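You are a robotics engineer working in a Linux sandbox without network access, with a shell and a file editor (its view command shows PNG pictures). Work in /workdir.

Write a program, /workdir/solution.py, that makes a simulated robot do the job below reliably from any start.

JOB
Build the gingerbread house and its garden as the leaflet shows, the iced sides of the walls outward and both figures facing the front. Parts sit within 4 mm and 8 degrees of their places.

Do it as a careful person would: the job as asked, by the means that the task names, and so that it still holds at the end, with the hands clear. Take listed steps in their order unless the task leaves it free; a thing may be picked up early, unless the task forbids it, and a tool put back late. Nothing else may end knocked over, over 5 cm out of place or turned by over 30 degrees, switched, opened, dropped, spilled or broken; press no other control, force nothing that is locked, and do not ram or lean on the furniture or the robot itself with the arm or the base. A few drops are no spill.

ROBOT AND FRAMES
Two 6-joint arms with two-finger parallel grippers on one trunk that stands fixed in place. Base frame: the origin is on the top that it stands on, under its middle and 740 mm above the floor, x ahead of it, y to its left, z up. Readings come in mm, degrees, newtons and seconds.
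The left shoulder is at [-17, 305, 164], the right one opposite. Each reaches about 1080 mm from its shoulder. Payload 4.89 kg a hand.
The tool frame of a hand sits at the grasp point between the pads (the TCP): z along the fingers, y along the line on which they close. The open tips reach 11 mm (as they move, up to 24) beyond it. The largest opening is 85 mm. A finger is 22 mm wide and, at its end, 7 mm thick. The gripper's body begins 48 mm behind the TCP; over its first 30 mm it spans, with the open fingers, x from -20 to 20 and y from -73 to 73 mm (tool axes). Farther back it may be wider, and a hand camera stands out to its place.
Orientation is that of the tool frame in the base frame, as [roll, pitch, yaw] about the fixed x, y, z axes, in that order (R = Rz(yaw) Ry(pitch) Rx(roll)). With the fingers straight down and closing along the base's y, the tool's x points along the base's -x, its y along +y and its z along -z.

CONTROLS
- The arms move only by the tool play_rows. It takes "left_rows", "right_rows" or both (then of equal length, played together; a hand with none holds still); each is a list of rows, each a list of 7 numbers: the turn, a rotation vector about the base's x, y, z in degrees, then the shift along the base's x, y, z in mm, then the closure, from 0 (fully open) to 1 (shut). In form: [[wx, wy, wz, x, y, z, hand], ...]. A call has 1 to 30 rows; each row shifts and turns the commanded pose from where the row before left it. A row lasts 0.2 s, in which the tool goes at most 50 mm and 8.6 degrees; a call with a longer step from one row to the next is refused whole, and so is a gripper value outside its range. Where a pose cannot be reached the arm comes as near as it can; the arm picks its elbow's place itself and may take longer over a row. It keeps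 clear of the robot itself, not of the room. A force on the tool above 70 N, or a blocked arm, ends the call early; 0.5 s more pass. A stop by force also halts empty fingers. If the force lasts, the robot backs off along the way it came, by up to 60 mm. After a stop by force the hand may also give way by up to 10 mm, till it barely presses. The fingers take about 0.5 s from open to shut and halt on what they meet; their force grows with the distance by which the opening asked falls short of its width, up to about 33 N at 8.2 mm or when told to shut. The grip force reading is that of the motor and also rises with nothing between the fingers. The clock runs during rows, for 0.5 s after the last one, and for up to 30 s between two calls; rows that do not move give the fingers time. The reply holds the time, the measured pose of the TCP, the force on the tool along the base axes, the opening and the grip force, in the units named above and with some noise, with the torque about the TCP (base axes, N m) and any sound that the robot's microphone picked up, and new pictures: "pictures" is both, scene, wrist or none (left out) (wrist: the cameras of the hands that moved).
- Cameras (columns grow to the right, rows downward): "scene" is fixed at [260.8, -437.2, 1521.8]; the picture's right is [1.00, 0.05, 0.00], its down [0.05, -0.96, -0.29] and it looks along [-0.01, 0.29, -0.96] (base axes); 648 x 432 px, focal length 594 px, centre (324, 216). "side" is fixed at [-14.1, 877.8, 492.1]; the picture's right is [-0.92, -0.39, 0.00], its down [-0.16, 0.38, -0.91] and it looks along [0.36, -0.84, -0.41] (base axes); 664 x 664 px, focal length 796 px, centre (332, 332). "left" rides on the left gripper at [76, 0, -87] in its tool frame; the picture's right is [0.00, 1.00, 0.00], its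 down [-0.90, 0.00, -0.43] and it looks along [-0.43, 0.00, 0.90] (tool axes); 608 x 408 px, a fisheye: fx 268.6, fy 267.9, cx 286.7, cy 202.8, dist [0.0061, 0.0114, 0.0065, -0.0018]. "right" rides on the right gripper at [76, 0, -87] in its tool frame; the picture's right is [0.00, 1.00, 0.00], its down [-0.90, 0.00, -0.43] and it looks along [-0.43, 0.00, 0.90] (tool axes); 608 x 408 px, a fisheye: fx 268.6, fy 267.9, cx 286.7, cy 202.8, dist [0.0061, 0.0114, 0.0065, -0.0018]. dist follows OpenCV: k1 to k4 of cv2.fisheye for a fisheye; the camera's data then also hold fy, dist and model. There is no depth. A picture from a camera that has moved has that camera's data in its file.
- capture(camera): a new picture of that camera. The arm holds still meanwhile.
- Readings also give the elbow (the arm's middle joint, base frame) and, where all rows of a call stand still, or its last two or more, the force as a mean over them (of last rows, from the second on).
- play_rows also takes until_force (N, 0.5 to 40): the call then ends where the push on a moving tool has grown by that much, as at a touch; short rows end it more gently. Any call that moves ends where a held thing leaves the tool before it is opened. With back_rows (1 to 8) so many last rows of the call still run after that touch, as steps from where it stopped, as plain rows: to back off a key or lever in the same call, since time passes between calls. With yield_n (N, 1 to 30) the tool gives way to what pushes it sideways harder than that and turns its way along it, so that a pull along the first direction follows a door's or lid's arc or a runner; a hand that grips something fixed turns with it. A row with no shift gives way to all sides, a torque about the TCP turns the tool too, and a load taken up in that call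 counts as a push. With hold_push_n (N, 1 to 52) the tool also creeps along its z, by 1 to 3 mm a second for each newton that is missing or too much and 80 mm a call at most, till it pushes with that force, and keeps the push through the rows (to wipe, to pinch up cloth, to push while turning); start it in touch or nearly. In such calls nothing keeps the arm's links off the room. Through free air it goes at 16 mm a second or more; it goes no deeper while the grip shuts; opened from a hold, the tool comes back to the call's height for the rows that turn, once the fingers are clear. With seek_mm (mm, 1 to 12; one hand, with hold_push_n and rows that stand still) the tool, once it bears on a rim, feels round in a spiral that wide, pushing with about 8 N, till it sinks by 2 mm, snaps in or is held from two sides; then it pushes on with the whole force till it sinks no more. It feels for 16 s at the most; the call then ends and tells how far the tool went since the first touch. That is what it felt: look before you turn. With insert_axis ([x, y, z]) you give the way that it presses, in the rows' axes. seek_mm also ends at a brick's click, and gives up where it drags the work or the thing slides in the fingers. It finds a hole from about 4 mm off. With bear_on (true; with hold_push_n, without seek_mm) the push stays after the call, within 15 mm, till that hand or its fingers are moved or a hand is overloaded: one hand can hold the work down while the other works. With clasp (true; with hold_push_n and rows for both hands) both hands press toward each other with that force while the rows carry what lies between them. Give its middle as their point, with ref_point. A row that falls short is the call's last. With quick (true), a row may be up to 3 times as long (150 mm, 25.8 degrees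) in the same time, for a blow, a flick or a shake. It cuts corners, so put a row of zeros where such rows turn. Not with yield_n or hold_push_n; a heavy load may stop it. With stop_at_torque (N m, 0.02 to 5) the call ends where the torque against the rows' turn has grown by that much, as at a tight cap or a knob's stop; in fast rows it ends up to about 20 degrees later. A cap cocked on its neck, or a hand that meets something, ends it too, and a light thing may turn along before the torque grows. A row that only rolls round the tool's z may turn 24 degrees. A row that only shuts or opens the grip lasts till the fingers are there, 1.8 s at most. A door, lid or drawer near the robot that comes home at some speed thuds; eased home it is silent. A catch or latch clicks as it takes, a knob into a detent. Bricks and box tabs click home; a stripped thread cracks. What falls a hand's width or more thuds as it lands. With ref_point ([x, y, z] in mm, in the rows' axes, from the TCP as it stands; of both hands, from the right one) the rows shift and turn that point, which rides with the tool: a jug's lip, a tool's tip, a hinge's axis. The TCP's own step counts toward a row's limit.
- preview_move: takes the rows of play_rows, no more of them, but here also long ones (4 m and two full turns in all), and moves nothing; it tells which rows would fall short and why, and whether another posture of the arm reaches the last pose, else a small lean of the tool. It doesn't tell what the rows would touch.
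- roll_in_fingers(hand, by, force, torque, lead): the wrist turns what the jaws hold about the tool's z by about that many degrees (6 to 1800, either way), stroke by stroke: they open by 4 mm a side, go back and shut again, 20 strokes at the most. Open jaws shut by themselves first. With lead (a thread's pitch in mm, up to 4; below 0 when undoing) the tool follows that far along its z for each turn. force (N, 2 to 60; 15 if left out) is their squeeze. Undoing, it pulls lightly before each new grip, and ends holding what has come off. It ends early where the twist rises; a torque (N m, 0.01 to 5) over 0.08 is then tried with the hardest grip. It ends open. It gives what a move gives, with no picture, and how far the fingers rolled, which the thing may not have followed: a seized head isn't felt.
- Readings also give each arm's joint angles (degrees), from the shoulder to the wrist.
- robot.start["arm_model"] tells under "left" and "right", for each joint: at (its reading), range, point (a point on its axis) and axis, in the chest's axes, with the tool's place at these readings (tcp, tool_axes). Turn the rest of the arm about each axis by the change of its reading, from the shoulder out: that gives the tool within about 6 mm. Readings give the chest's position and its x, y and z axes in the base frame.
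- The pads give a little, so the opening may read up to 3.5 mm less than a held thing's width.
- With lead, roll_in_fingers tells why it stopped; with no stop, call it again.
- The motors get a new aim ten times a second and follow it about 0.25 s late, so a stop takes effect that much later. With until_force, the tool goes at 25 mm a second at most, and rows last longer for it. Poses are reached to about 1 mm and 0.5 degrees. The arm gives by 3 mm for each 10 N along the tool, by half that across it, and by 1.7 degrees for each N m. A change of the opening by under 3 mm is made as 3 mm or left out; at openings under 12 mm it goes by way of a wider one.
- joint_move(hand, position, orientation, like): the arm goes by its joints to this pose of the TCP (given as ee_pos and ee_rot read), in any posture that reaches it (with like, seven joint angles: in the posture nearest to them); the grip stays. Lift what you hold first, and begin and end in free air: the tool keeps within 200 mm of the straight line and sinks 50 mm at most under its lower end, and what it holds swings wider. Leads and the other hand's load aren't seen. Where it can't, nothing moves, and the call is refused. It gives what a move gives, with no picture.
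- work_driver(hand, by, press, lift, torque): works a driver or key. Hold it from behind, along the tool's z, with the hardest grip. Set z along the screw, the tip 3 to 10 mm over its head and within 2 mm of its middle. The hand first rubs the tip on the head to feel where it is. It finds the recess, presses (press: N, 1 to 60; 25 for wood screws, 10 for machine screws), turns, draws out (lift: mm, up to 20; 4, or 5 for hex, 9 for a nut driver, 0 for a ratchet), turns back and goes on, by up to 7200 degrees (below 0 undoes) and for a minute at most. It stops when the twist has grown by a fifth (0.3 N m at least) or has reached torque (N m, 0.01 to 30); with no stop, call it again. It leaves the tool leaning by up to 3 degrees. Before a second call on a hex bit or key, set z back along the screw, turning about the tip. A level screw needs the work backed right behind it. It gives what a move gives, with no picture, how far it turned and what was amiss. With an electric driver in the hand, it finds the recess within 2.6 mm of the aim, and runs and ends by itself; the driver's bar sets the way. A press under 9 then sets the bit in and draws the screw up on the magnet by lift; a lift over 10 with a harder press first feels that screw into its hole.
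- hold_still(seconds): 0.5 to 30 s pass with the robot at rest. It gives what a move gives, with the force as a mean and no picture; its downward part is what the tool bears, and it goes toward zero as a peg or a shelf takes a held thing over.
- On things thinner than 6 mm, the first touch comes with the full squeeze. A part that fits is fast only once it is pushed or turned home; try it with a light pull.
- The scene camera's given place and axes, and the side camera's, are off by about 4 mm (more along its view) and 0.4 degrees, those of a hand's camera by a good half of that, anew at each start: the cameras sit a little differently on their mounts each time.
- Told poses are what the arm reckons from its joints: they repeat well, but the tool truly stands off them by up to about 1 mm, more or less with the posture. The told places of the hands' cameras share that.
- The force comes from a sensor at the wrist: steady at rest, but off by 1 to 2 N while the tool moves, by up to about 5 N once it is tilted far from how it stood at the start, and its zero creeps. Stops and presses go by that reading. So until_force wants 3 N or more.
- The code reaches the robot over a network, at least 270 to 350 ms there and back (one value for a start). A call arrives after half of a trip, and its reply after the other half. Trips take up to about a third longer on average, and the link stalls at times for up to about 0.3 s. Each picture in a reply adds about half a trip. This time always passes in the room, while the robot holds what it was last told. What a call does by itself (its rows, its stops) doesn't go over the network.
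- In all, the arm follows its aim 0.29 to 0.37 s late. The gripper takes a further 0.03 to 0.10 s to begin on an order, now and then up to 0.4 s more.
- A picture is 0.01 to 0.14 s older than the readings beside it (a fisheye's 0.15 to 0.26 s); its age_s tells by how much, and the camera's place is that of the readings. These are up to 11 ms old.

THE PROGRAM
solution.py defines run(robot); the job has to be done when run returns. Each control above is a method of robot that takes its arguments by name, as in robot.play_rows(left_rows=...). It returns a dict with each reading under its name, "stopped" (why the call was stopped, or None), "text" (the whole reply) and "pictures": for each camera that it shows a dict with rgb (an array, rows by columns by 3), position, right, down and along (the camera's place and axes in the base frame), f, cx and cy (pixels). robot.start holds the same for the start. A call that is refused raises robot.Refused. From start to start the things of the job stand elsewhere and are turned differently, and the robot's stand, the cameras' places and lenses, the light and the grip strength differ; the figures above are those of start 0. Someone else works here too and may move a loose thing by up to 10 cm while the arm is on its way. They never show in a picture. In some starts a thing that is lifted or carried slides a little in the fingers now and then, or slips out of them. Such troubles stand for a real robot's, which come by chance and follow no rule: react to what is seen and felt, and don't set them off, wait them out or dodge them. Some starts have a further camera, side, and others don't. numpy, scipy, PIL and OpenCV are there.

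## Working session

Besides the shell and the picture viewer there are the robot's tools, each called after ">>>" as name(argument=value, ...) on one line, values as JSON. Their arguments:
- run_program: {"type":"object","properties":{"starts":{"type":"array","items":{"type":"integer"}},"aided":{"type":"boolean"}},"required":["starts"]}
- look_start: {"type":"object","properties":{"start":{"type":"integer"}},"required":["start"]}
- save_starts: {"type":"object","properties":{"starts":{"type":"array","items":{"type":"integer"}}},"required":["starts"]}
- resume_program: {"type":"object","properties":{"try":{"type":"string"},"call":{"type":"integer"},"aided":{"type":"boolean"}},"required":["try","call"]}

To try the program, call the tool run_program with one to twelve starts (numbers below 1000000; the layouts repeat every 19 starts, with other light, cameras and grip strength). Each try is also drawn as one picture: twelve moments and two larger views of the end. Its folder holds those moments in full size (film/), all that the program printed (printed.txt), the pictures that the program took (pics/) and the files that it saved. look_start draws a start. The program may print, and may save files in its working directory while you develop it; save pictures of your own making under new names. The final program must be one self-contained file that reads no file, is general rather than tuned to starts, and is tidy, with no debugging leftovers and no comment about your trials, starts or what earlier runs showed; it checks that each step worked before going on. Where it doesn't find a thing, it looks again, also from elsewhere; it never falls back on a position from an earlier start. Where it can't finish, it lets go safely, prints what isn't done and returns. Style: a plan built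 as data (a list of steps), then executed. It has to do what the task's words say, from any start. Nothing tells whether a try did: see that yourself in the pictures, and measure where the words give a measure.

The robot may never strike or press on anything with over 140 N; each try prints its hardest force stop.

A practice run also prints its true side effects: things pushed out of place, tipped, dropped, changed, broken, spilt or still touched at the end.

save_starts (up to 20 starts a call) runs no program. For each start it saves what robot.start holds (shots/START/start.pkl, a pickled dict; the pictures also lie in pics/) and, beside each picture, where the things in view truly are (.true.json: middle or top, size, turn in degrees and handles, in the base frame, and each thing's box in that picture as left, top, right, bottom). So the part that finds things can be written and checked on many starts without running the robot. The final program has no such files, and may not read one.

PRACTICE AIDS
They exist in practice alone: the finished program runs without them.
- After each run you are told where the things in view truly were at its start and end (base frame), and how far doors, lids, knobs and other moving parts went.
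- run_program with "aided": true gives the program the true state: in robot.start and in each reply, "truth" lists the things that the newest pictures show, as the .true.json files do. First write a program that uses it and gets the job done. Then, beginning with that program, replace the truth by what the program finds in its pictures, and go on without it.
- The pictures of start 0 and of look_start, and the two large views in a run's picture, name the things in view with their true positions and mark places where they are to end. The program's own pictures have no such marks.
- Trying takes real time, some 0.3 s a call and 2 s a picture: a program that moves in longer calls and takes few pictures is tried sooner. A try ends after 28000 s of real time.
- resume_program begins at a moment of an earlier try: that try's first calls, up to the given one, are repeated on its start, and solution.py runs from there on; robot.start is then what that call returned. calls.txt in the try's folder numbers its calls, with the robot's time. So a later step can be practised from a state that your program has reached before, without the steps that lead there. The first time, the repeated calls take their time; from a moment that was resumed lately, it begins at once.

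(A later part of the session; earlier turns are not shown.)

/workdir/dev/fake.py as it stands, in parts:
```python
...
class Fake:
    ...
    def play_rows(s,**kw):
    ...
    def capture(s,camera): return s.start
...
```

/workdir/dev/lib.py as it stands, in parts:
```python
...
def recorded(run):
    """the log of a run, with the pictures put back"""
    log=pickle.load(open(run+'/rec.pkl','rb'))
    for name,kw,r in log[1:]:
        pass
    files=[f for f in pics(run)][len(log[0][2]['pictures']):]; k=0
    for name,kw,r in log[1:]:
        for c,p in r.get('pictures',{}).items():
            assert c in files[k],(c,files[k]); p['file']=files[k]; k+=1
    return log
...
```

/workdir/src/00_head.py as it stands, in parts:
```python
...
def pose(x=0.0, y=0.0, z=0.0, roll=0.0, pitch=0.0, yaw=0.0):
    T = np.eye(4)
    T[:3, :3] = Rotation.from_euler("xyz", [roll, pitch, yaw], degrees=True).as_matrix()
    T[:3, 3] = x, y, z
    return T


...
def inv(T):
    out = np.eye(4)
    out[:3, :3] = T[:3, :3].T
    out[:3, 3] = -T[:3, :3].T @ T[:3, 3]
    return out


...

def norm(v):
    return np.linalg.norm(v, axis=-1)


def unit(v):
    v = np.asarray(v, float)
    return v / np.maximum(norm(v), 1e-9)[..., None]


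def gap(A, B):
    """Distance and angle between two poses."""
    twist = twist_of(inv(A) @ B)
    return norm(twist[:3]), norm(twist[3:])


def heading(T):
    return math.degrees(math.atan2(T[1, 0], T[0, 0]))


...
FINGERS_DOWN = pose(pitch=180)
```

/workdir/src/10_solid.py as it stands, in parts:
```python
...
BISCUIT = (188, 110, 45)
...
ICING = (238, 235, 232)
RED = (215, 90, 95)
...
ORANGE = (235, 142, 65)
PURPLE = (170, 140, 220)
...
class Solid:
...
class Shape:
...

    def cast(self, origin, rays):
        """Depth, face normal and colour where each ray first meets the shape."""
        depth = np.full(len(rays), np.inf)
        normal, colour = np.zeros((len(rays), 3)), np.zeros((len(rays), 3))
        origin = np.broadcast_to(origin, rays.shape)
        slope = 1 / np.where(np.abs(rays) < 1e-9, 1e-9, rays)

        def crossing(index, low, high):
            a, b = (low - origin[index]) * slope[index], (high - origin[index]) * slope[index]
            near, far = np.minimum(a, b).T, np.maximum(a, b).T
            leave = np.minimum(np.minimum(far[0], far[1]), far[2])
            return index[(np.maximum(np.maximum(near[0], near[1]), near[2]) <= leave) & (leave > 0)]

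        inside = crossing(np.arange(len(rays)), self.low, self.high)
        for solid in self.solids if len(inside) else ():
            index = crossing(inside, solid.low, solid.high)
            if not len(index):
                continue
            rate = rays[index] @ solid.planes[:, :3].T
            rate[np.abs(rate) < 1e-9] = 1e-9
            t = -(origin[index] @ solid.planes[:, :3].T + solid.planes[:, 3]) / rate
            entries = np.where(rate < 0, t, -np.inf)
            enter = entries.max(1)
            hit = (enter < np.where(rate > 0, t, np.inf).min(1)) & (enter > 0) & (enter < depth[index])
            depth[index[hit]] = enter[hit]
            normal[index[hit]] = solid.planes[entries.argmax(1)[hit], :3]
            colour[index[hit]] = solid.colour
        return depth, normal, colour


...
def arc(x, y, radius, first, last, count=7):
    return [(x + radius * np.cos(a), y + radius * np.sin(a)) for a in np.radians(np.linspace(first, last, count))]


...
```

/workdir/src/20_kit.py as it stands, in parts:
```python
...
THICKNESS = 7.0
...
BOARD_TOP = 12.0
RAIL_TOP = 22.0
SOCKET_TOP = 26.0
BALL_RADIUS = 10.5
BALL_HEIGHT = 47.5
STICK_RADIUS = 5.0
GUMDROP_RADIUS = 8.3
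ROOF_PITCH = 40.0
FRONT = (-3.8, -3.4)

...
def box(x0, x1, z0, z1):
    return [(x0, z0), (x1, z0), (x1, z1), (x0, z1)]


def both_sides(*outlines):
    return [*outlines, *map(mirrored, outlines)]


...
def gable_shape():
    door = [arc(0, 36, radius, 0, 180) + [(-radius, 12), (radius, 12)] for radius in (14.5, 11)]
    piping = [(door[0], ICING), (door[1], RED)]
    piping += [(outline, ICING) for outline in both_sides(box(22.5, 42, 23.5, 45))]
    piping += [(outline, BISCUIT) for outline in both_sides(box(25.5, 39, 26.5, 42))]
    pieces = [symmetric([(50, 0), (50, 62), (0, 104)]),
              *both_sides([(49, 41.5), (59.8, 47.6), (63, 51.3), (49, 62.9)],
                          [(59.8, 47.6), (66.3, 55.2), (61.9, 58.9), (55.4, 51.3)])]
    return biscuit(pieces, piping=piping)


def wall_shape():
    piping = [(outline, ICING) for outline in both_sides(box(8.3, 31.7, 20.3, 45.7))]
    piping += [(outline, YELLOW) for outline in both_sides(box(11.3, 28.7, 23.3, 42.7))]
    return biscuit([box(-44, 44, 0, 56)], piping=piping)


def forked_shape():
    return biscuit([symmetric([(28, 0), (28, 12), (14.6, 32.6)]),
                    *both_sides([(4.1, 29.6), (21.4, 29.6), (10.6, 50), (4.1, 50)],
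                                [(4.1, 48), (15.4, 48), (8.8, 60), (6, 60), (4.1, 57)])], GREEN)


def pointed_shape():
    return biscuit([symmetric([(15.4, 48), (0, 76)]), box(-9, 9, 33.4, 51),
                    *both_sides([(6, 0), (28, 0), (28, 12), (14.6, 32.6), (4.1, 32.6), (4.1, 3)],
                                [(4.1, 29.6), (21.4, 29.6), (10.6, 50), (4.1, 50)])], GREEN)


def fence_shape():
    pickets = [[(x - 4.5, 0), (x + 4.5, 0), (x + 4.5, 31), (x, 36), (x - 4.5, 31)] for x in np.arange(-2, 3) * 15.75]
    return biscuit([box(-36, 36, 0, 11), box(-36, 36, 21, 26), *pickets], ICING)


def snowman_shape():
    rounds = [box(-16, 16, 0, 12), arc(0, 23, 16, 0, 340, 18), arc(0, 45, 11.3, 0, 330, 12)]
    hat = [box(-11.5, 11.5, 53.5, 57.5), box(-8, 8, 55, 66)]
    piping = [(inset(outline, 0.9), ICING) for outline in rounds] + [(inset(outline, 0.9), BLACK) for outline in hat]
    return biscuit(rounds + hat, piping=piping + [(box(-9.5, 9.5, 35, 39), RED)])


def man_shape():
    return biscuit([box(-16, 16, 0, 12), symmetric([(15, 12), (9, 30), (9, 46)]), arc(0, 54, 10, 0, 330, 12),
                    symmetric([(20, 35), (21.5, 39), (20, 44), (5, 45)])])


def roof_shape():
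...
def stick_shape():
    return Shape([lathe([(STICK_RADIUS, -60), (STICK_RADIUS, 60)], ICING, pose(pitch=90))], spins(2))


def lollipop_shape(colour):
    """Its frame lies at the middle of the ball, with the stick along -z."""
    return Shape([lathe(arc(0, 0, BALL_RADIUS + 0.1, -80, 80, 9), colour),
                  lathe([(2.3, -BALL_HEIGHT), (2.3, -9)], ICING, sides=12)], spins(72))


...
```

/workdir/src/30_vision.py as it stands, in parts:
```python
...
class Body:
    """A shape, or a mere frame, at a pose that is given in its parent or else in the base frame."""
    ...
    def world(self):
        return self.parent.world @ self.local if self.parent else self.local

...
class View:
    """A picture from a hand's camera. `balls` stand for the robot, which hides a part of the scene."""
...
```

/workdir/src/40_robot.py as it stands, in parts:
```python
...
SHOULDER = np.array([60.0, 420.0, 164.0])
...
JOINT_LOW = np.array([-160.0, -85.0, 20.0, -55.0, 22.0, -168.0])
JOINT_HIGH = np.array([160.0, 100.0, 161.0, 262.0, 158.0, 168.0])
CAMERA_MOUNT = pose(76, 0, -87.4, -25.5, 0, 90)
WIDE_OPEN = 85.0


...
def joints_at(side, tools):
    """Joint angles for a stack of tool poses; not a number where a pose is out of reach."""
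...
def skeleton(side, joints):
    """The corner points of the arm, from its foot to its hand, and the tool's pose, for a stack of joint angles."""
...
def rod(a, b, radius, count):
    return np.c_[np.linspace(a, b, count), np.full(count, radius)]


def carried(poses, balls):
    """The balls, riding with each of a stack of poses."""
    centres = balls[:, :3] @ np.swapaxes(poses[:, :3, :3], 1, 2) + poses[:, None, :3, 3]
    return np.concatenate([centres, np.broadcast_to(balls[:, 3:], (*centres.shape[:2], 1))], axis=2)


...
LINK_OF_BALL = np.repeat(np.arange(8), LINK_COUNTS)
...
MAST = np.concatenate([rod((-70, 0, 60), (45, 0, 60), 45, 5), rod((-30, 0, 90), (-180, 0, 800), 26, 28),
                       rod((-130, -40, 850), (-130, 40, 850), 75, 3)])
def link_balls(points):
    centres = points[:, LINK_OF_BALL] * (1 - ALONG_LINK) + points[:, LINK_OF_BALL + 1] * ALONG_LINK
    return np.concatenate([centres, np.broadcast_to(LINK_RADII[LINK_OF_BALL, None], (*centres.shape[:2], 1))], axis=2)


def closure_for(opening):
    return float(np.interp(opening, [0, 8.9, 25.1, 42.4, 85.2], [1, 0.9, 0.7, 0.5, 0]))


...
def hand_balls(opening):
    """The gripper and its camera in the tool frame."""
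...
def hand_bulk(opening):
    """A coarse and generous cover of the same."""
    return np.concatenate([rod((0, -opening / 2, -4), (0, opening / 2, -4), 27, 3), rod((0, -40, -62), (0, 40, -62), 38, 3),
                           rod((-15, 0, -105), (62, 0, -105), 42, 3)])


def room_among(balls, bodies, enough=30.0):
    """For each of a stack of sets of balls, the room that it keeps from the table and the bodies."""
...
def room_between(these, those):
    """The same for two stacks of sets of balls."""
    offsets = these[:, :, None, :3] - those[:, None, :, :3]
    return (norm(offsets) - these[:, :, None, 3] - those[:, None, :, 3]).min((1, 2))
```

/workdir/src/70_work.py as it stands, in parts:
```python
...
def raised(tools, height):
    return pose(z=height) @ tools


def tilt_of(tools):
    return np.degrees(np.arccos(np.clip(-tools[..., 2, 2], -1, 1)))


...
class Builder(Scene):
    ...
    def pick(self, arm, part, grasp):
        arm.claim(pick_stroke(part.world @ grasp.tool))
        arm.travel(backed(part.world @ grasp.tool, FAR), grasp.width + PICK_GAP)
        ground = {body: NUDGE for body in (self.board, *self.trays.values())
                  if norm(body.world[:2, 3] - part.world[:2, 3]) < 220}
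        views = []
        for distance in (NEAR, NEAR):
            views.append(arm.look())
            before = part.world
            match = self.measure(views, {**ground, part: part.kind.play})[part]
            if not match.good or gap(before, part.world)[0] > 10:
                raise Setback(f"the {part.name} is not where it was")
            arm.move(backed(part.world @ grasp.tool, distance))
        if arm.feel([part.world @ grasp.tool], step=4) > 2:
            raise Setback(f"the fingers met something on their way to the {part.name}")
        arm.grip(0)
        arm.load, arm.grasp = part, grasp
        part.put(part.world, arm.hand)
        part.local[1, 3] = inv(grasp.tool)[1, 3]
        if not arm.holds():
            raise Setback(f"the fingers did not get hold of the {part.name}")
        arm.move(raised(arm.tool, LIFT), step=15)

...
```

```bash
cd /workdir && cp -r src tmp/src_v1 && python3 - <<'EOF'
import re
def sub(path,old,new,count=1):
    s=open(path).read(); assert old in s,(path,old); open(path,'w').write(s.replace(old,new,count))
sub('src/00_head.py','''def norm(v):''','''def raised(poses, height):
    return pose(z=height) @ poses


def backed(tools, distance):
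    return tools @ pose(z=-distance)


def norm(v):''')
sub('src/00_head.py','''def heading(T):
    return math.degrees(math.atan2(T[1, 0], T[0, 0]))
''','''def tilt_of(tools):
    return np.degrees(np.arccos(np.clip(-tools[..., 2, 2], -1, 1)))
''')
sub('src/10_solid.py','''    def cast(self, origin, rays):''','''    def squashed(self, axis, share):
        squash = np.eye(3) - share * np.outer(axis, axis)
        solids = [Solid(self.middle + (s.points - self.middle) @ squash, s.colour, s.hard) for s in self.solids]
        return Shape(solids, self.symmetries)

    def cast(self, origin, rays):''')
sub('src/20_kit.py','''    door = [arc(0, 36, radius, 0, 180) + [(-radius, 12), (radius, 12)] for radius in (14.5, 11)]
    piping = [(door[0], ICING), (door[1], RED)]
    piping += [(outline, ICING) for outline in both_sides(box(22.5, 42, 23.5, 45))]
    piping += [(outline, BISCUIT) for outline in both_sides(box(25.5, 39, 26.5, 42))]
''','''    door = [arc(0, 35.6, radius, 0, 180) + [(-radius, 14), (radius, 14)] for radius in (14.5, 11.6)]
    piping = [(door[0], ICING), (door[1], RED), (arc(0, 72, 10.5, 0, 330, 12), ICING)]
    piping += [(outline, ICING) for outline in both_sides(box(22.9, 41.6, 25.4, 45.2))]
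    piping += [(outline, BISCUIT) for outline in both_sides(box(25.9, 38.6, 28.4, 42.2))]
''')
sub('src/20_kit.py','''[(49, 41.5), (59.8, 47.6), (63, 51.3), (49, 62.9)],
                          [(59.8, 47.6), (66.3, 55.2), (61.9, 58.9), (55.4, 51.3)]''','''[(49, 42), (59, 47.8), (62.3, 51.7), (49, 62.9)],
                          [(59, 47.8), (66.5, 55.7), (62.4, 59.1), (55.8, 51.3)]''')
sub('src/20_kit.py','FRONT = (-3.8, -3.4)','FRONT = (-4.1, -3.4)')
sub('src/40_robot.py','''WIDE_OPEN = 85.0
''','''PARKS = np.array([(-58.0, -26, 102, 76, 90, -58), (0, -40, 95, 55, 90, 0), (70, -25, 75, 50, 90, 0)])
WIDE_OPEN, AJAR = 85.0, 23.0
''')
EOF
cat > src/25_plan.py <<'EOF'
# ----------------------------------------------------------------------------
# The kinds of parts, and the plan that the leaflet shows
# ----------------------------------------------------------------------------


def finger_reach(opening):
    """How far the fingertips stand beyond the tool's origin."""
    return 24 - 13 * ((opening - 13) / 72) ** 2


@dataclass(frozen=True, eq=False)
class Grasp:
    """A tool pose in the part's frame, and how much it is disliked."""
    tool: np.ndarray
    cost: float = 0.0


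def pinches(depth, spots, tilts, arounds=(0,), offsets=(0,), cost=0.0):
    """Grasps from the part's top. The pads meet it at one of the (x, z) spots, `depth` behind their tips."""
    return [Grasp(pose(x, 0, z, pitch=tilt, yaw=around) @ pose(yaw=flip) @ FINGERS_DOWN
                  @ pose(offset, 0, depth - finger_reach(15)), cost + 0.3 * rank + abs(offset) / 10)
            for rank, (x, z) in enumerate(spots)
            for tilt, around, flip, offset in itertools.product(tilts, arounds, (0, 180), offsets)]


@dataclass(frozen=True, eq=False)
class Kind:
    name: str
    shape: Shape
    width: float  # between the pads
    squeeze: float  # by how much less the opening is asked: enough to hold it, too little to dent it
    grasps: list
    rests: list  # the poses in which it can rest on the table
    play: tuple  # how far it may be off where it rests
    slide: tuple  # how far it may be off in the fingers
    round: bool = False  # whether it is held by a ball

    def grasps_at(self, world):
        """The grasps for a part in this pose. A ball is taken from above, however its stick points."""
        if not self.round:
            return self.grasps
        level = inv(world) @ pose(*world[:3, 3])
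        grasps = [Grasp(level @ grasp.tool, grasp.cost) for grasp in self.grasps]
        return [grasp for grasp in grasps if abs(grasp.tool[2, 1]) < 0.65]


def flat_kind(name, shape, *spots):
    rests = [pose(), pose(z=THICKNESS / 2, roll=90), pose(z=THICKNESS / 2, roll=-90)]
    grasps = pinches(9, spots, np.arange(-60, 61, 12))
    return Kind(name, shape, THICKNESS, 0.6, grasps, rests, (3, 2, 1, 1.5, 1.5, 3), (6, 0.5, 4, 0.8, 5, 0.8))


def lollipop_kind(name, colour):
    grasps = pinches(6, [(0, 0)], np.arange(0, 61, 10), np.arange(0, 360, 15), (0, -4, 4))
    rests = [pose(z=BALL_RADIUS, roll=80), pose(z=BALL_HEIGHT)]
    return Kind(name, lollipop_shape(colour), 2 * BALL_RADIUS, 2.5, grasps, rests,
                (4, 4, 4, 7, 7, 0), (2, 2, 2, 8, 8, 0), round=True)


GABLE = flat_kind("gable", gable_shape(), (0, 87), (0, 93))
WALL = flat_kind("wall", wall_shape(), (0, 45), (0, 49))
FORKED = flat_kind("forked tree half", forked_shape(), (0, 47), (0, 51))
POINTED = flat_kind("pointed tree half", pointed_shape(), (0, 71), (0, 72))
MAN = flat_kind("gingerbread man", man_shape(), (0, 54), (0, 59), (-5, 59), (5, 59))
SNOWMAN = flat_kind("snowman", snowman_shape(), (0, 54), (0, 60), (-5, 60), (5, 60))
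FENCE = flat_kind("fence", fence_shape(), (0, 26), (0, 30))
ROOF = Kind("roof panel", roof_shape(), 2 * GUMDROP_RADIUS, 2.7,
            pinches(5, [(0, 14.5)], [0], np.arange(0, 180, 15))
            + pinches(3, [(0, 16)], (12, 24), np.arange(0, 360, 15), cost=1.5)
            + pinches(2, [(0, 16)], [36], np.arange(0, 360, 15), (-4, 4), cost=3),
            [pose()], (4, 4, 2, 1.5, 1.5, 4), (2, 2, 2, 4, 4, 5))
STICK = Kind("candy stick", stick_shape(), 2 * STICK_RADIUS, 2.0,
             pinches(3, [(0, 0), (15, 0), (-15, 0)], (0, -6, 6)),
             [pose(z=STICK_RADIUS)], (4, 4, 2, 0, 2, 4), (5, 0.7, 1.5, 0, 5, 1))
ORANGE_LOLLIPOP = lollipop_kind("orange lollipop", ORANGE)
PURPLE_LOLLIPOP = lollipop_kind("purple lollipop", PURPLE)


@dataclass(frozen=True, eq=False)
class Step:
    name: str
    kind: Kind
    place: np.ndarray  # the part's pose on the board
    way: tuple  # the poses that it passes on its way there; it is let go in the last


def slotted(name, kind, x, y, yaw=0, drop=RAIL_TOP - BOARD_TOP, height=0):
    """A step in which the part goes straight down, the last `drop` mm of it between other things."""
    place = pose(x, y, BOARD_TOP + height, yaw=yaw)
    return Step(name, kind, place, (raised(place, drop + 6), raised(place, -0.5)))


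def walling(name, side):
    """A step in which a wall comes down askew between the gables, is turned square, and goes into its rails."""
    place = pose(46.5 * side, 36, BOARD_TOP, yaw=90 * side)
    askew = place @ pose(y=18, yaw=25)
    return Step(name, WALL, place, (raised(askew, 103), raised(askew, 14), raised(place, 14), raised(place, -0.5)))


def roofing(name, yaw):
    """A step in which a panel is laid on the gables a little too far up, and then drawn down to their hooks."""
    notch = pose(0, 36, BOARD_TOP, yaw=yaw) @ pose(58.4, 0, 55, pitch=ROOF_PITCH)
    place = notch @ pose(-37.5, yaw=90)
    return Step(name, ROOF, place, tuple(place @ pose(0, y, z) for y, z in ((2.5, 13), (2.5, 2.5), (1, 0.5))))


RIDGE = pose(0, 36, 122, yaw=90)
PLAN = [
    slotted("back gable", GABLE, 0, 84.5, yaw=180),
    slotted("front gable", GABLE, 0, -12.5),
    walling("left wall", -1),
    walling("right wall", 1),
    roofing("left roof panel", 180),
    roofing("right roof panel", 0),
    Step("candy stick", STICK, RIDGE, (raised(RIDGE, 12), raised(RIDGE, 3.5))),
    slotted("left forked tree half", FORKED, -108, 52, yaw=-90),
    slotted("right forked tree half", FORKED, 108, 52, yaw=90),
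    slotted("left pointed tree half", POINTED, -108, 52, drop=60),
    slotted("right pointed tree half", POINTED, 108, 52, drop=60),
    slotted("gingerbread man", MAN, -34, -58),
    slotted("snowman", SNOWMAN, 40, -58),
    slotted("orange lollipop", ORANGE_LOLLIPOP, -108, -34, drop=SOCKET_TOP - BOARD_TOP, height=BALL_HEIGHT),
    slotted("purple lollipop", PURPLE_LOLLIPOP, 108, -34, drop=SOCKET_TOP - BOARD_TOP, height=BALL_HEIGHT),
    slotted("left fence", FENCE, -96, -90),
    slotted("right fence", FENCE, 96, -90),
]


EOF
cat > src/50_arm.py <<'EOF'
# ----------------------------------------------------------------------------
# An arm: its readings, its moves and its camera
# ----------------------------------------------------------------------------

TRAVEL_ROOM = 12.0
SELF_ROOM = 15.0
LOAD_ROOM = 6.0
JOINT_SPREAD = np.array([28.0, 20.0, 22.0, 28.0, 24.0, 40.0])


class Setback(Exception):
    """Something did not go as planned, so that the step has to be begun anew."""


def turns_between(tools):
    return Rotation.from_matrix(tools[1:, :3, :3] @ np.swapaxes(tools[:-1, :3, :3], 1, 2)).as_rotvec(degrees=True)


def efforts(tools, step, turn):
    """How many rows each stretch between successive poses needs."""
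    return np.maximum(norm(np.diff(tools[:, :3, 3], axis=0)) / step, norm(turns_between(tools)) / turn)


def straight(start, end, fractions):
    turn = Rotation.from_matrix(end[:3, :3] @ start[:3, :3].T).as_rotvec()
    tools = np.tile(start, (len(fractions), 1, 1))
    tools[:, :3, :3] = Rotation.from_rotvec(np.outer(fractions, turn)).as_matrix() @ start[:3, :3]
    tools[:, :3, 3] += np.outer(fractions, end[:3, 3] - start[:3, 3])
    return tools


def eased(effort):
    """The fractions of a move after each row, with a soft start and a soft end."""
    speeds = np.r_[0.25, 0.6, np.ones(max(math.ceil(effort - 1.7), 0)), 0.6, 0.25, 0.08, 0]
    return np.cumsum(speeds) / speeds.sum()


def facing(target, ray, distance, roll, above=12):
    """The tool pose whose camera sees the target along this ray, some degrees above the middle of its picture."""
    level = unit(np.cross(ray, [-0.01, 0.0, 1.0]))
    T = np.eye(4)
    T[:3] = np.c_[level, np.cross(ray, level), ray, target - distance * ray]
    return T @ pose(yaw=roll) @ pose(roll=-above) @ inv(CAMERA_MOUNT)


def explore(start, end, free, random):
    """Grows a tree of free stretches from either end till the two meet. Returns the corners of a way, or None."""
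    def nearest(tree, joints):
        return min(tree, key=lambda way: norm((way[-1] - joints) / JOINT_SPREAD))

    trees = [[start]], [[end]]
    for turn in range(400):
        aim = random.normal(start + random.uniform() * (end - start) - [0, 15, 5, 20, 0, 0], JOINT_SPREAD)
        way = nearest(trees[turn % 2], aim)
        stride = min(random.uniform(0.3, 1.5) / norm((aim - way[-1]) / JOINT_SPREAD), 1)
        corner = np.clip(way[-1] + stride * (aim - way[-1]), JOINT_LOW + 1, JOINT_HIGH - 1)
        if free(way[-1], corner):
            trees[turn % 2].append(way + [corner])
            other = nearest(trees[1 - turn % 2], corner)
            if free(corner, other[-1]):
                rest = (way + [corner] + other[::-1])[::-1 if turn % 2 else 1]
                corners = []
                while len(rest) > 1:
                    corners.append(rest[0])
                    rest = rest[next((k for k in range(len(rest) - 1, 1, -1) if free(rest[0], rest[k])), 1):]
                return corners + rest
    return None


class Arm:
    def __init__(self, robot, name, obstacles):
        self.robot, self.name, self.obstacles = robot, name, obstacles
        self.side = 1 if name == "left" else -1
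        self.fixtures = np.concatenate([MAST, rod(SHOULDER * [1, -self.side, 0], SHOULDER * [1, -self.side, 1], 85, 5)])
        self.mount = Body("mount", local=CAMERA_MOUNT)
        self.random = np.random.default_rng(0)
        self.other = self.load = None
        self.told, self.hand = np.eye(4), Body("hand", local=np.eye(4))
        self.read(robot.start)
        self.closure = closure_for(self.opening)

    @property
    def tool(self):
        """The tool's pose: the one that is told, with what the last pictures corrected."""
        return self.hand.local

    def assume(self, tool):
        """Gives the hand a new frame, so that earlier pictures keep theirs."""
        self.hand = Body("hand", local=tool)
        if self.load:
            self.load.parent = self.hand

    def read(self, reply):
        told = pose(*reply[f"{self.name}_ee_pos"], *reply[f"{self.name}_ee_rot"])
        self.assume(self.tool @ inv(self.told) @ told)
        self.told = told
        self.joints = np.delete(reply[f"{self.name}_joint angles"], 2)
        self.opening, self.force = reply[f"{self.name}_grip_width"], reply[f"{self.name}_grasp_force"]

    def balls(self):
        links = link_balls(skeleton(self.side, self.joints)[0])
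        return np.concatenate([links[0], carried(self.tool[None], hand_balls(self.opening))[0]])

    def bulk(self, joints, opening=None):
        """A cover of the arm, the hand and its load that no other part of the robot should enter."""
        points, tools = skeleton(self.side, joints)
        hand = hand_bulk(opening or self.opening)
        if self.load:
            outline = self.load.shape.balls[::len(self.load.shape.balls) // 16 + 1] + [0, 0, 0, 14]
            hand = np.concatenate([hand, carried(self.load.local[None], outline)[0]])
        return np.concatenate([link_balls(points)[:, LINK_OF_BALL > 0] + [0, 0, 0, SELF_ROOM], carried(tools, hand)], axis=1)

    def room_to_other(self, joints, other_joints):
        """For each of a stack of joint angles, the least room to the other arm in any of these postures."""
        return room_between(self.bulk(joints), self.other.bulk(other_joints).reshape(1, -1, 4))

    def room(self, joints, opening=None, ignore=(), alone=False):
        """The room that the arm keeps from everything, for a stack of joint angles.

        With `alone`, neither its load nor the other arm counts."""
        joints = np.reshape(joints, (-1, 6))
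        room, valid = np.full(len(joints), -np.inf), ~np.isnan(joints).any(1)
        if not valid.any():
            return room
        points, tools = skeleton(self.side, joints[valid])
        links, bulk, hand = link_balls(points), self.bulk(joints[valid], opening), hand_balls(opening or self.opening)
        others = self.fixtures
        if not alone:
            others = np.concatenate([others, self.other.bulk(self.other.joints)[0]])
            if self.load:
                hand = np.concatenate([hand, carried(self.load.local[None], self.load.shape.balls + [0, 0, 0, LOAD_ROOM])[0]])
        balls = np.concatenate([links[:, LINK_OF_BALL > 1], carried(tools, hand)], axis=1)
        bodies = [body for body in self.obstacles if body is not self.load and body not in ignore]
        hands = bulk[:, np.count_nonzero(LINK_OF_BALL):]
        wrist = np.concatenate([links[:, LINK_OF_BALL > 6], hands], axis=1)
        room[valid] = np.min([room_among(balls, bodies), room_between(bulk, others[None]),
                              room_between(wrist, links[:, LINK_OF_BALL < 3]) - SELF_ROOM,
                              room_between(hands, links[:, LINK_OF_BALL == 4]) - SELF_ROOM], axis=0)
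        return room

    def play(self, tools, **options):
        """Takes the tool through these poses, one a row. Returns why it was stopped, if it was."""
        tools = np.concatenate([self.tool[None], tools])
        rows = np.c_[turns_between(tools), np.diff(tools[:, :3, 3], axis=0), np.full(len(tools) - 1, self.closure)]
        for first in range(0, len(rows), 30):
            reply = self.robot.play_rows(**{f"{self.name}_rows": rows[first:first + 30].tolist()}, **options)
            self.read(reply)
            if self.load and self.force < 0.6:
                raise Setback(f"the {self.unload().name} has slipped out of the fingers")
            if reply["stopped"]:
                return reply["stopped"]
        return None

    def arrive(self, tools):
        stopped = self.play(tools)
        distance, angle = gap(self.tool, tools[-1])
        if stopped or distance > 4 or angle > 2:
            raise Setback(f"the {self.name} arm did not arrive ({stopped or 'it fell short'})")

    def move(self, goal, step=30.0):
        self.arrive(straight(self.tool, goal, eased(efforts(np.array([self.tool, goal]), step, 5.0)[0])))

    def feel(self, goals, force=4.0):
        """Goes slowly through the goals and stops at a touch. Returns whether there was one."""
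        corners = np.array([self.tool, *goals])
        counts = np.ceil(efforts(corners, 4.0, 2.5) + 1)
        tools = [straight(a, b, 1 - (1 - np.arange(1, count + 1) / count) ** 1.2) for a, b, count in zip(corners, goals, counts)]
        return self.play(np.concatenate(tools), until_force=force) is not None

    def grip(self, opening):
        self.closure = closure_for(opening)
        self.play(np.array([self.tool] * 3))

    def take(self, part):
        """Shuts the fingers on the part, a little farther each time till they hold it."""
        kind = part.kind
        for more in (0, 0, 0.05, 0.05, 0.8):
            self.grip(kind.width - kind.squeeze - more)
            if self.force > 3 and abs(self.opening - kind.width) < 3.5:
                part.put(part.world, self.hand)
                part.shape = kind.shape.squashed(part.local[1, :3], 0.03)
                self.load = part
                return
            self.grip(kind.width + 6)
        raise Setback(f"the fingers did not get hold of the {part.name}")

    def unload(self):
        part, self.load = self.load, None
        part.put(part.world)
        part.shape = part.kind.shape
        return part

    def stretch(self, a, b):
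        """Joint angles in small steps from a to b."""
        return np.linspace(a, b, int(efforts(skeleton(self.side, np.linspace(a, b, 9))[1], 9, 3).sum()) + 2)

    def route(self, end):
        """A free way to these joint angles, as a stack of joint angles, or None."""
        start_room, end_room = self.room([self.joints, end])
        if end_room < 0:
            return None

        def free(a, b):
            joints = self.stretch(a, b)
            distance = np.minimum(*(np.abs(joints - q).max(1) + max(TRAVEL_ROOM, 0) * 0 + room
                                    for q, room in ((self.joints, start_room), (end, end_room))))
            needed = np.minimum(distance - 2, TRAVEL_ROOM)
            return all((self.room(joints[first::4]) > needed[first::4]).all() for first in (2, 0, 1, 3))

        goal = skeleton(self.side, end)[1][0]
        for up, down in ((0, 0), (50, 50), (110, 0), (0, 110), (110, 110), (200, 200)):
            middle = joints_at(self.side, [raised(self.told, up), raised(goal, down)])
            corners = [self.joints, *middle[~np.isnan(middle[:, 0])], end]
            if all(free(a, b) for a, b in zip(corners, corners[1:])):
                break
        else:
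            corners = explore(self.joints, end, free, self.random)
        return corners and np.concatenate([self.stretch(a, b) for a, b in zip(corners, corners[1:])])

    def follow(self, joints):
        """Goes along a way, the slower the less room it has."""
        room = np.convolve(np.pad(self.room(joints), 3, "edge"), np.ones(7) / 7, "valid")
        pace = np.interp(room[1:], [10, 28], [0.35, 1])
        effort = np.r_[0, np.cumsum(efforts(skeleton(self.side, joints)[1], 42, 7.5) / pace + 1e-6)]
        rows = np.stack([np.interp(eased(effort[-1]) * effort[-1], effort, q) for q in joints.T], axis=1)
        self.assume(self.told)
        self.arrive(skeleton(self.side, rows)[1])

    def parks_clear_of(self, other_joints):
        """The parking postures that leave the other arm room for these postures, the nearest first."""
        room = self.room_to_other(PARKS, other_joints)
        order = np.argsort(norm((PARKS - self.joints) / JOINT_SPREAD) - np.minimum(room, 40))
        return PARKS[order[room[order] > 0]]

    def park(self, other_joints=None):
        for park in self.parks_clear_of(self.other.joints if other_joints is None else other_joints):
            if (way := self.route(park)) is not None:
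                return self.follow(way)
        raise Setback(f"the {self.name} arm cannot make way")

    def claim(self, tools):
        """Sends the other arm off if it is in the way of these poses."""
        joints = joints_at(self.side, tools)
        joints = joints[~np.isnan(joints[:, 0])]
        if len(joints) and self.room_to_other(joints, self.other.joints).min() < TRAVEL_ROOM:
            self.other.park(joints)

    def travel(self, goal):
        """Goes to the goal through free air. The other arm makes way if it has to."""
        end = joints_at(self.side, goal)[0]
        self.claim(goal)
        way = self.route(end)
        for park in () if np.isnan(end[0]) else self.other.parks_clear_of(end):
            if way is None and (aside := self.other.route(park)) is not None:
                self.other.follow(aside)
                way = self.route(end)
        if way is None:
            raise Setback(f"there is no free way for the {self.name} arm")
        self.follow(way)

    def look(self):
        picture = self.robot.capture(camera=self.name)["pictures"][self.name]
        return View(picture, self.hand, self.mount, np.concatenate([self.balls(), self.other.balls(), MAST]))


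EOF
python3 - <<'EOF'
def sub(path,old,new,count=1):
    s=open(path).read(); assert old in s,(path,old); open(path,'w').write(s.replace(old,new,count))
sub('/workdir/src/50_arm.py','''            distance = np.minimum(*(np.abs(joints - q).max(1) + max(TRAVEL_ROOM, 0) * 0 + room
                                    for q, room in ((self.joints, start_room), (end, end_room))))
            needed = np.minimum(distance - 2, TRAVEL_ROOM)
''','''            needed = np.minimum(start_room + 0.3 * np.abs(joints - self.joints).max(1),
                                end_room + 0.3 * np.abs(joints - end).max(1)).clip(None, TRAVEL_ROOM + 2) - 2
''')
EOF
```

```text
(no output)
```

```bash
cd /workdir && ls -la . src dev && wc -l src/*.py && cat src/00_head.py src/10_solid.py
```

```text
.:
total 44
drwxr-xr-x 10 agent agent 4096 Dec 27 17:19 .
drwxr-xr-x 22 root  root  4096 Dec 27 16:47 ..
drwxr-xr-x  2 agent agent 4096 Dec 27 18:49 __pycache__
drwxr-xr-x  2 agent agent 4096 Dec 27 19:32 dev
drwxr-xr-x  2 agent agent 4096 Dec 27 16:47 pics
drwxr-xr-x 31 agent agent 4096 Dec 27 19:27 runs
drwxr-xr-x 21 agent agent 4096 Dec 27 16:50 shots
-rw-r--r--  1 agent agent  635 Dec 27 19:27 solution.py
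drwxr-xr-x  2 agent agent 4096 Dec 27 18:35 src
drwxr-xr-x  3 agent agent 4096 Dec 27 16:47 start0
drwxr-xr-x  3 agent agent 4096 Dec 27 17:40 tmp

dev:
total 200
drwxr-xr-x  2 agent agent  4096 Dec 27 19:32 .
drwxr-xr-x 10 agent agent  4096 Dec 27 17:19 ..
-rw-r--r--  1 agent agent   397 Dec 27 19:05 a1.py
-rw-r--r--  1 agent agent   670 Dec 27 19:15 a10.py
-rw-r--r--  1 agent agent  1023 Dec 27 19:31 a11.py
-rw-r--r--  1 agent agent   647 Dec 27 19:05 a2.py
-rw-r--r--  1 agent agent   790 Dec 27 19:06 a3.py
-rw-r--r--  1 agent agent   708 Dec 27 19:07 a4.py
-rw-r--r--  1 agent agent   354 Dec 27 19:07 a5.py
-rw-r--r--  1 agent agent   417 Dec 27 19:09 a6.py
-rw-r--r--  1 agent agent  1952 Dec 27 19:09 a7.py
-rw-r--r--  1 agent agent   583 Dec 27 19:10 a8.py
-rw-r--r--  1 agent agent   874 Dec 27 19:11 a9.py
-rw-r--r--  1 agent agent  3823 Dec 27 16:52 base.py
-rw-r--r--  1 agent agent  4070 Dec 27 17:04 boardfit.py
-rwxr-xr-x  1 agent agent   179 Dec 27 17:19 build.sh
-rw-r--r--  1 agent agent  1159 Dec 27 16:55 calib0.py
-rw-r--r--  1 agent agent  1295 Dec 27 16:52 explore1.py
-rw-r--r--  1 agent agent  2729 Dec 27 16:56 explore2.py
-rw-r--r--  1 agent agent  2597 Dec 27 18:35 fake.py
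-rw-r--r--  1 agent agent  1193 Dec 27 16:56 kin0.py
-rw-r--r--  1 agent agent 10696 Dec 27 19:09 lib.py
-rw-r--r--  1 agent agent  1596 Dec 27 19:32 p1.py
-rw-r--r--  1 agent agent  1541 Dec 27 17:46 prev0.py
-rw-r--r--  1 agent agent  4131 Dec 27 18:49 rec.py
-rw-r--r--  1 agent agent   633 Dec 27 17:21 survey0.py
-rw-r--r--  1 agent agent   580 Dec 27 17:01 t1.py
-rw-r--r--  1 agent agent  1604 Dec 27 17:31 t10.py
-rw-r--r--  1 agent agent  2607 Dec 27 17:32 t11.py
-rw-r--r--  1 agent agent  1376 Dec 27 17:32 t12.py
-rw-r--r--  1 agent agent  1453 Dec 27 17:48 t13.py
-rw-r--r--  1 agent agent   614 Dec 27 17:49 t14.py
-rw-r--r--  1 agent agent  1040 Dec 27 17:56 t15.py
-rw-r--r--  1 agent agent   506 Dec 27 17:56 t16.py
-rw-r--r--  1 agent agent   753 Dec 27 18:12 t17.py
-rw-r--r--  1 agent agent   471 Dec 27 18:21 t18.py
-rw-r--r--  1 agent agent   947 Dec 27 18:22 t19.py
-rw-r--r--  1 agent agent  1544 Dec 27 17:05 t2.py
-rw-r--r--  1 agent agent  1697 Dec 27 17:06 t3.py
-rw-r--r--  1 agent agent  1163 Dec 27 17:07 t4.py
-rw-r--r--  1 agent agent  1686 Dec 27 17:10 t5.py
-rw-r--r--  1 agent agent   626 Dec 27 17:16 t6.py
-rw-r--r--  1 agent agent  1059 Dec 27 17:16 t7.py
-rw-r--r--  1 agent agent  1338 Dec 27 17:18 t8.py
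-rw-r--r--  1 agent agent  2164 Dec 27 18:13 t9.py
-rw-r--r--  1 agent agent   643 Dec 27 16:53 util.py
-rw-r--r--  1 agent agent  1988 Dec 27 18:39 why.py

src:
total 108
drwxr-xr-x  2 agent agent  4096 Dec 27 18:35 .
drwxr-xr-x 10 agent agent  4096 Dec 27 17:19 ..
-rw-r--r--  1 agent agent  1774 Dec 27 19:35 00_head.py
-rw-r--r--  1 agent agent  5254 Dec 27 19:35 10_solid.py
-rw-r--r--  1 agent agent  7810 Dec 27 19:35 20_kit.py
-rw-r--r--  1 agent agent  6001 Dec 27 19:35 25_plan.py
-rw-r--r--  1 agent agent 12602 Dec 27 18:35 30_vision.py
-rw-r--r--  1 agent agent  7329 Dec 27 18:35 35_search.py
-rw-r--r--  1 agent agent  7503 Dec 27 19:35 40_robot.py
-rw-r--r--  1 agent agent 12898 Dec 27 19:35 50_arm.py
-rw-r--r--  1 agent agent  9092 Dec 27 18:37 60_scene.py
-rw-r--r--  1 agent agent  9008 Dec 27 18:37 70_work.py
   82 src/00_head.py
  123 src/10_solid.py
  169 src/20_kit.py
  128 src/25_plan.py
  251 src/30_vision.py
  133 src/35_search.py
  142 src/40_robot.py
  264 src/50_arm.py
  165 src/60_scene.py
  184 src/70_work.py
 1641 total
import functools
import itertools
import math
from dataclasses import dataclass

import cv2
import numpy as np
from scipy.spatial import ConvexHull
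from scipy.spatial.transform import Rotation

# ----------------------------------------------------------------------------
# Poses (4 x 4 matrices, mm and degrees)
# ----------------------------------------------------------------------------


def pose(x=0.0, y=0.0, z=0.0, roll=0.0, pitch=0.0, yaw=0.0):
    T = np.eye(4)
    T[:3, :3] = Rotation.from_euler("xyz", [roll, pitch, yaw], degrees=True).as_matrix()
    T[:3, 3] = x, y, z
    return T


def twisted(twist):
    """The pose of a shift and a rotation vector."""
    T = np.eye(4)
    T[:3, :3] = Rotation.from_rotvec(twist[3:], degrees=True).as_matrix()
    T[:3, 3] = twist[:3]
    return T


def twist_of(T):
    return np.r_[T[:3, 3], Rotation.from_matrix(T[:3, :3]).as_rotvec(degrees=True)]


def inv(T):
    out = np.eye(4)
    out[:3, :3] = T[:3, :3].T
    out[:3, 3] = -T[:3, :3].T @ T[:3, 3]
    return out


def apply(T, points):
    return np.asarray(points, float) @ T[:3, :3].T + T[:3, 3]


def shifted(T, shift):
    out = T.copy()
    out[:3, 3] += shift
    return out


def raised(poses, height):
    return pose(z=height) @ poses


def backed(tools, distance):
    return tools @ pose(z=-distance)


def norm(v):
    return np.linalg.norm(v, axis=-1)


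def unit(v):
    v = np.asarray(v, float)
    return v / np.maximum(norm(v), 1e-9)[..., None]


def gap(A, B):
    """Distance and angle between two poses."""
    twist = twist_of(inv(A) @ B)
    return norm(twist[:3]), norm(twist[3:])


def tilt_of(tools):
    return np.degrees(np.arccos(np.clip(-tools[..., 2, 2], -1, 1)))


UP = np.array([0.0, 0.0, 1.0])
FINGERS_DOWN = pose(pitch=180)


# ----------------------------------------------------------------------------
# Shapes, made of coloured convex solids
# ----------------------------------------------------------------------------

WOOD = (210, 182, 150)
TEAL = (135, 188, 185)
BISCUIT = (188, 110, 45)
SNOW = (206, 216, 230)
ICING = (238, 235, 232)
RED = (215, 90, 95)
GREEN = (70, 135, 45)
YELLOW = (235, 190, 60)
ORANGE = (235, 142, 65)
PURPLE = (170, 140, 220)
PAPER = (200, 197, 194)
BLACK = (45, 43, 43)
ROOM = (150, 155, 160)


class Solid:
    def __init__(self, points, colour, hard=True):
        self.points, self.colour, self.hard = np.asarray(points, float), colour, hard
        hull = ConvexHull(self.points)
        self.planes, face = np.unique(hull.equations.round(4) + 0.0, axis=0, return_inverse=True)
        face = face.ravel()
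        self.edges = np.array([
            [*np.delete(hull.simplices[i], k), face[i], face[j]]
            for i, around in enumerate(hull.neighbors) for k, j in enumerate(around)
            if i < j and face[i] != face[j]])
        self.low, self.high = self.points.min(0), self.points.max(0)


class Shape:
    def __init__(self, solids, symmetries=np.eye(4)[None]):
        self.solids, self.symmetries = solids, symmetries
        self.ends = np.concatenate([s.points[s.edges[:, :2]] for s in solids])
        self.sides = np.concatenate([s.planes[s.edges[:, 2:], :3] for s in solids])
        self.lows = np.array([s.low for s in solids])
        self.highs = np.array([s.high for s in solids])
        self.low, self.high = self.lows.min(0), self.highs.max(0)
        self.middle, self.radius = (self.low + self.high) / 2, norm(self.high - self.low) / 2

    def balls(self):
        """Small balls along the edges."""
        edges = np.concatenate([s.points[s.edges[:, :2]] for s in self.solids if s.hard])
        points = np.concatenate([np.linspace(a, b, int(norm(b - a) / 4) + 2) for a, b in edges])
        _, first = np.unique(np.round(points / 6), axis=0, return_index=True)
        return np.c_[points[first], np.full(len(first), 0.5)]

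    def alike(self, A, B, distance, angle):
        """Whether the shape lies much the same in both poses."""
        traces = np.einsum("sij,ij->s", (A @ self.symmetries)[:, :3, :3], B[:3, :3])
        return (norm(apply(A, self.middle) - apply(B, self.middle)) < distance
                and traces.max() > 1 + 2 * math.cos(math.radians(angle)))

    def squashed(self, axis, share):
        squash = np.eye(3) - share * np.outer(axis, axis)
        solids = [Solid(self.middle + (s.points - self.middle) @ squash, s.colour, s.hard) for s in self.solids]
        return Shape(solids, self.symmetries)

    def cast(self, origin, rays):
        """Depth, face normal and colour where each ray first meets the shape."""
        depth = np.full(len(rays), np.inf)
        normal, colour = np.zeros((len(rays), 3)), np.zeros((len(rays), 3))
        origin = np.broadcast_to(origin, rays.shape)
        slope = 1 / np.where(np.abs(rays) < 1e-9, 1e-9, rays)

        def crossing(index, low, high):
            a, b = (low - origin[index]) * slope[index], (high - origin[index]) * slope[index]
            near, far = np.minimum(a, b).T, np.maximum(a, b).T
            leave = np.minimum(np.minimum(far[0], far[1]), far[2])
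            return index[(np.maximum(np.maximum(near[0], near[1]), near[2]) <= leave) & (leave > 0)]

        inside = crossing(np.arange(len(rays)), self.low, self.high)
        for solid in self.solids if len(inside) else ():
            index = crossing(inside, solid.low, solid.high)
            if not len(index):
                continue
            rate = rays[index] @ solid.planes[:, :3].T
            rate[np.abs(rate) < 1e-9] = 1e-9
            t = -(origin[index] @ solid.planes[:, :3].T + solid.planes[:, 3]) / rate
            entries = np.where(rate < 0, t, -np.inf)
            enter = entries.max(1)
            hit = (enter < np.where(rate > 0, t, np.inf).min(1)) & (enter > 0) & (enter < depth[index])
            depth[index[hit]] = enter[hit]
            normal[index[hit]] = solid.planes[entries.argmax(1)[hit], :3]
            colour[index[hit]] = solid.colour
        return depth, normal, colour


def block(xs, ys, zs, colour):
    return Solid(list(itertools.product(xs, ys, zs)), colour)


def slab(outline, ys, colour, hard=True):
    """An outline in x and z, drawn out along y."""
    return Solid([(x, y, z) for x, z in outline for y in ys], colour, hard)


def layer(outline, zs, colour, hard=True):
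    """An outline in x and y, drawn out along z."""
    return Solid([(x, y, z) for x, y in outline for z in zs], colour, hard)


def lathe(profile, colour, at=np.eye(4), sides=16):
    """A profile of (radius, z) pairs, turned about z."""
    turn = np.arange(sides) * 2 * np.pi / sides
    return Solid(apply(at, [(r * np.cos(a), r * np.sin(a), z) for r, z in profile for a in turn]), colour)


def arc(x, y, radius, first, last, count=7):
    return [(x + radius * np.cos(a), y + radius * np.sin(a)) for a in np.radians(np.linspace(first, last, count))]


def mirrored(outline):
    return [(-x, z) for x, z in outline]


def symmetric(outline):
    return list(outline) + mirrored(outline)
```

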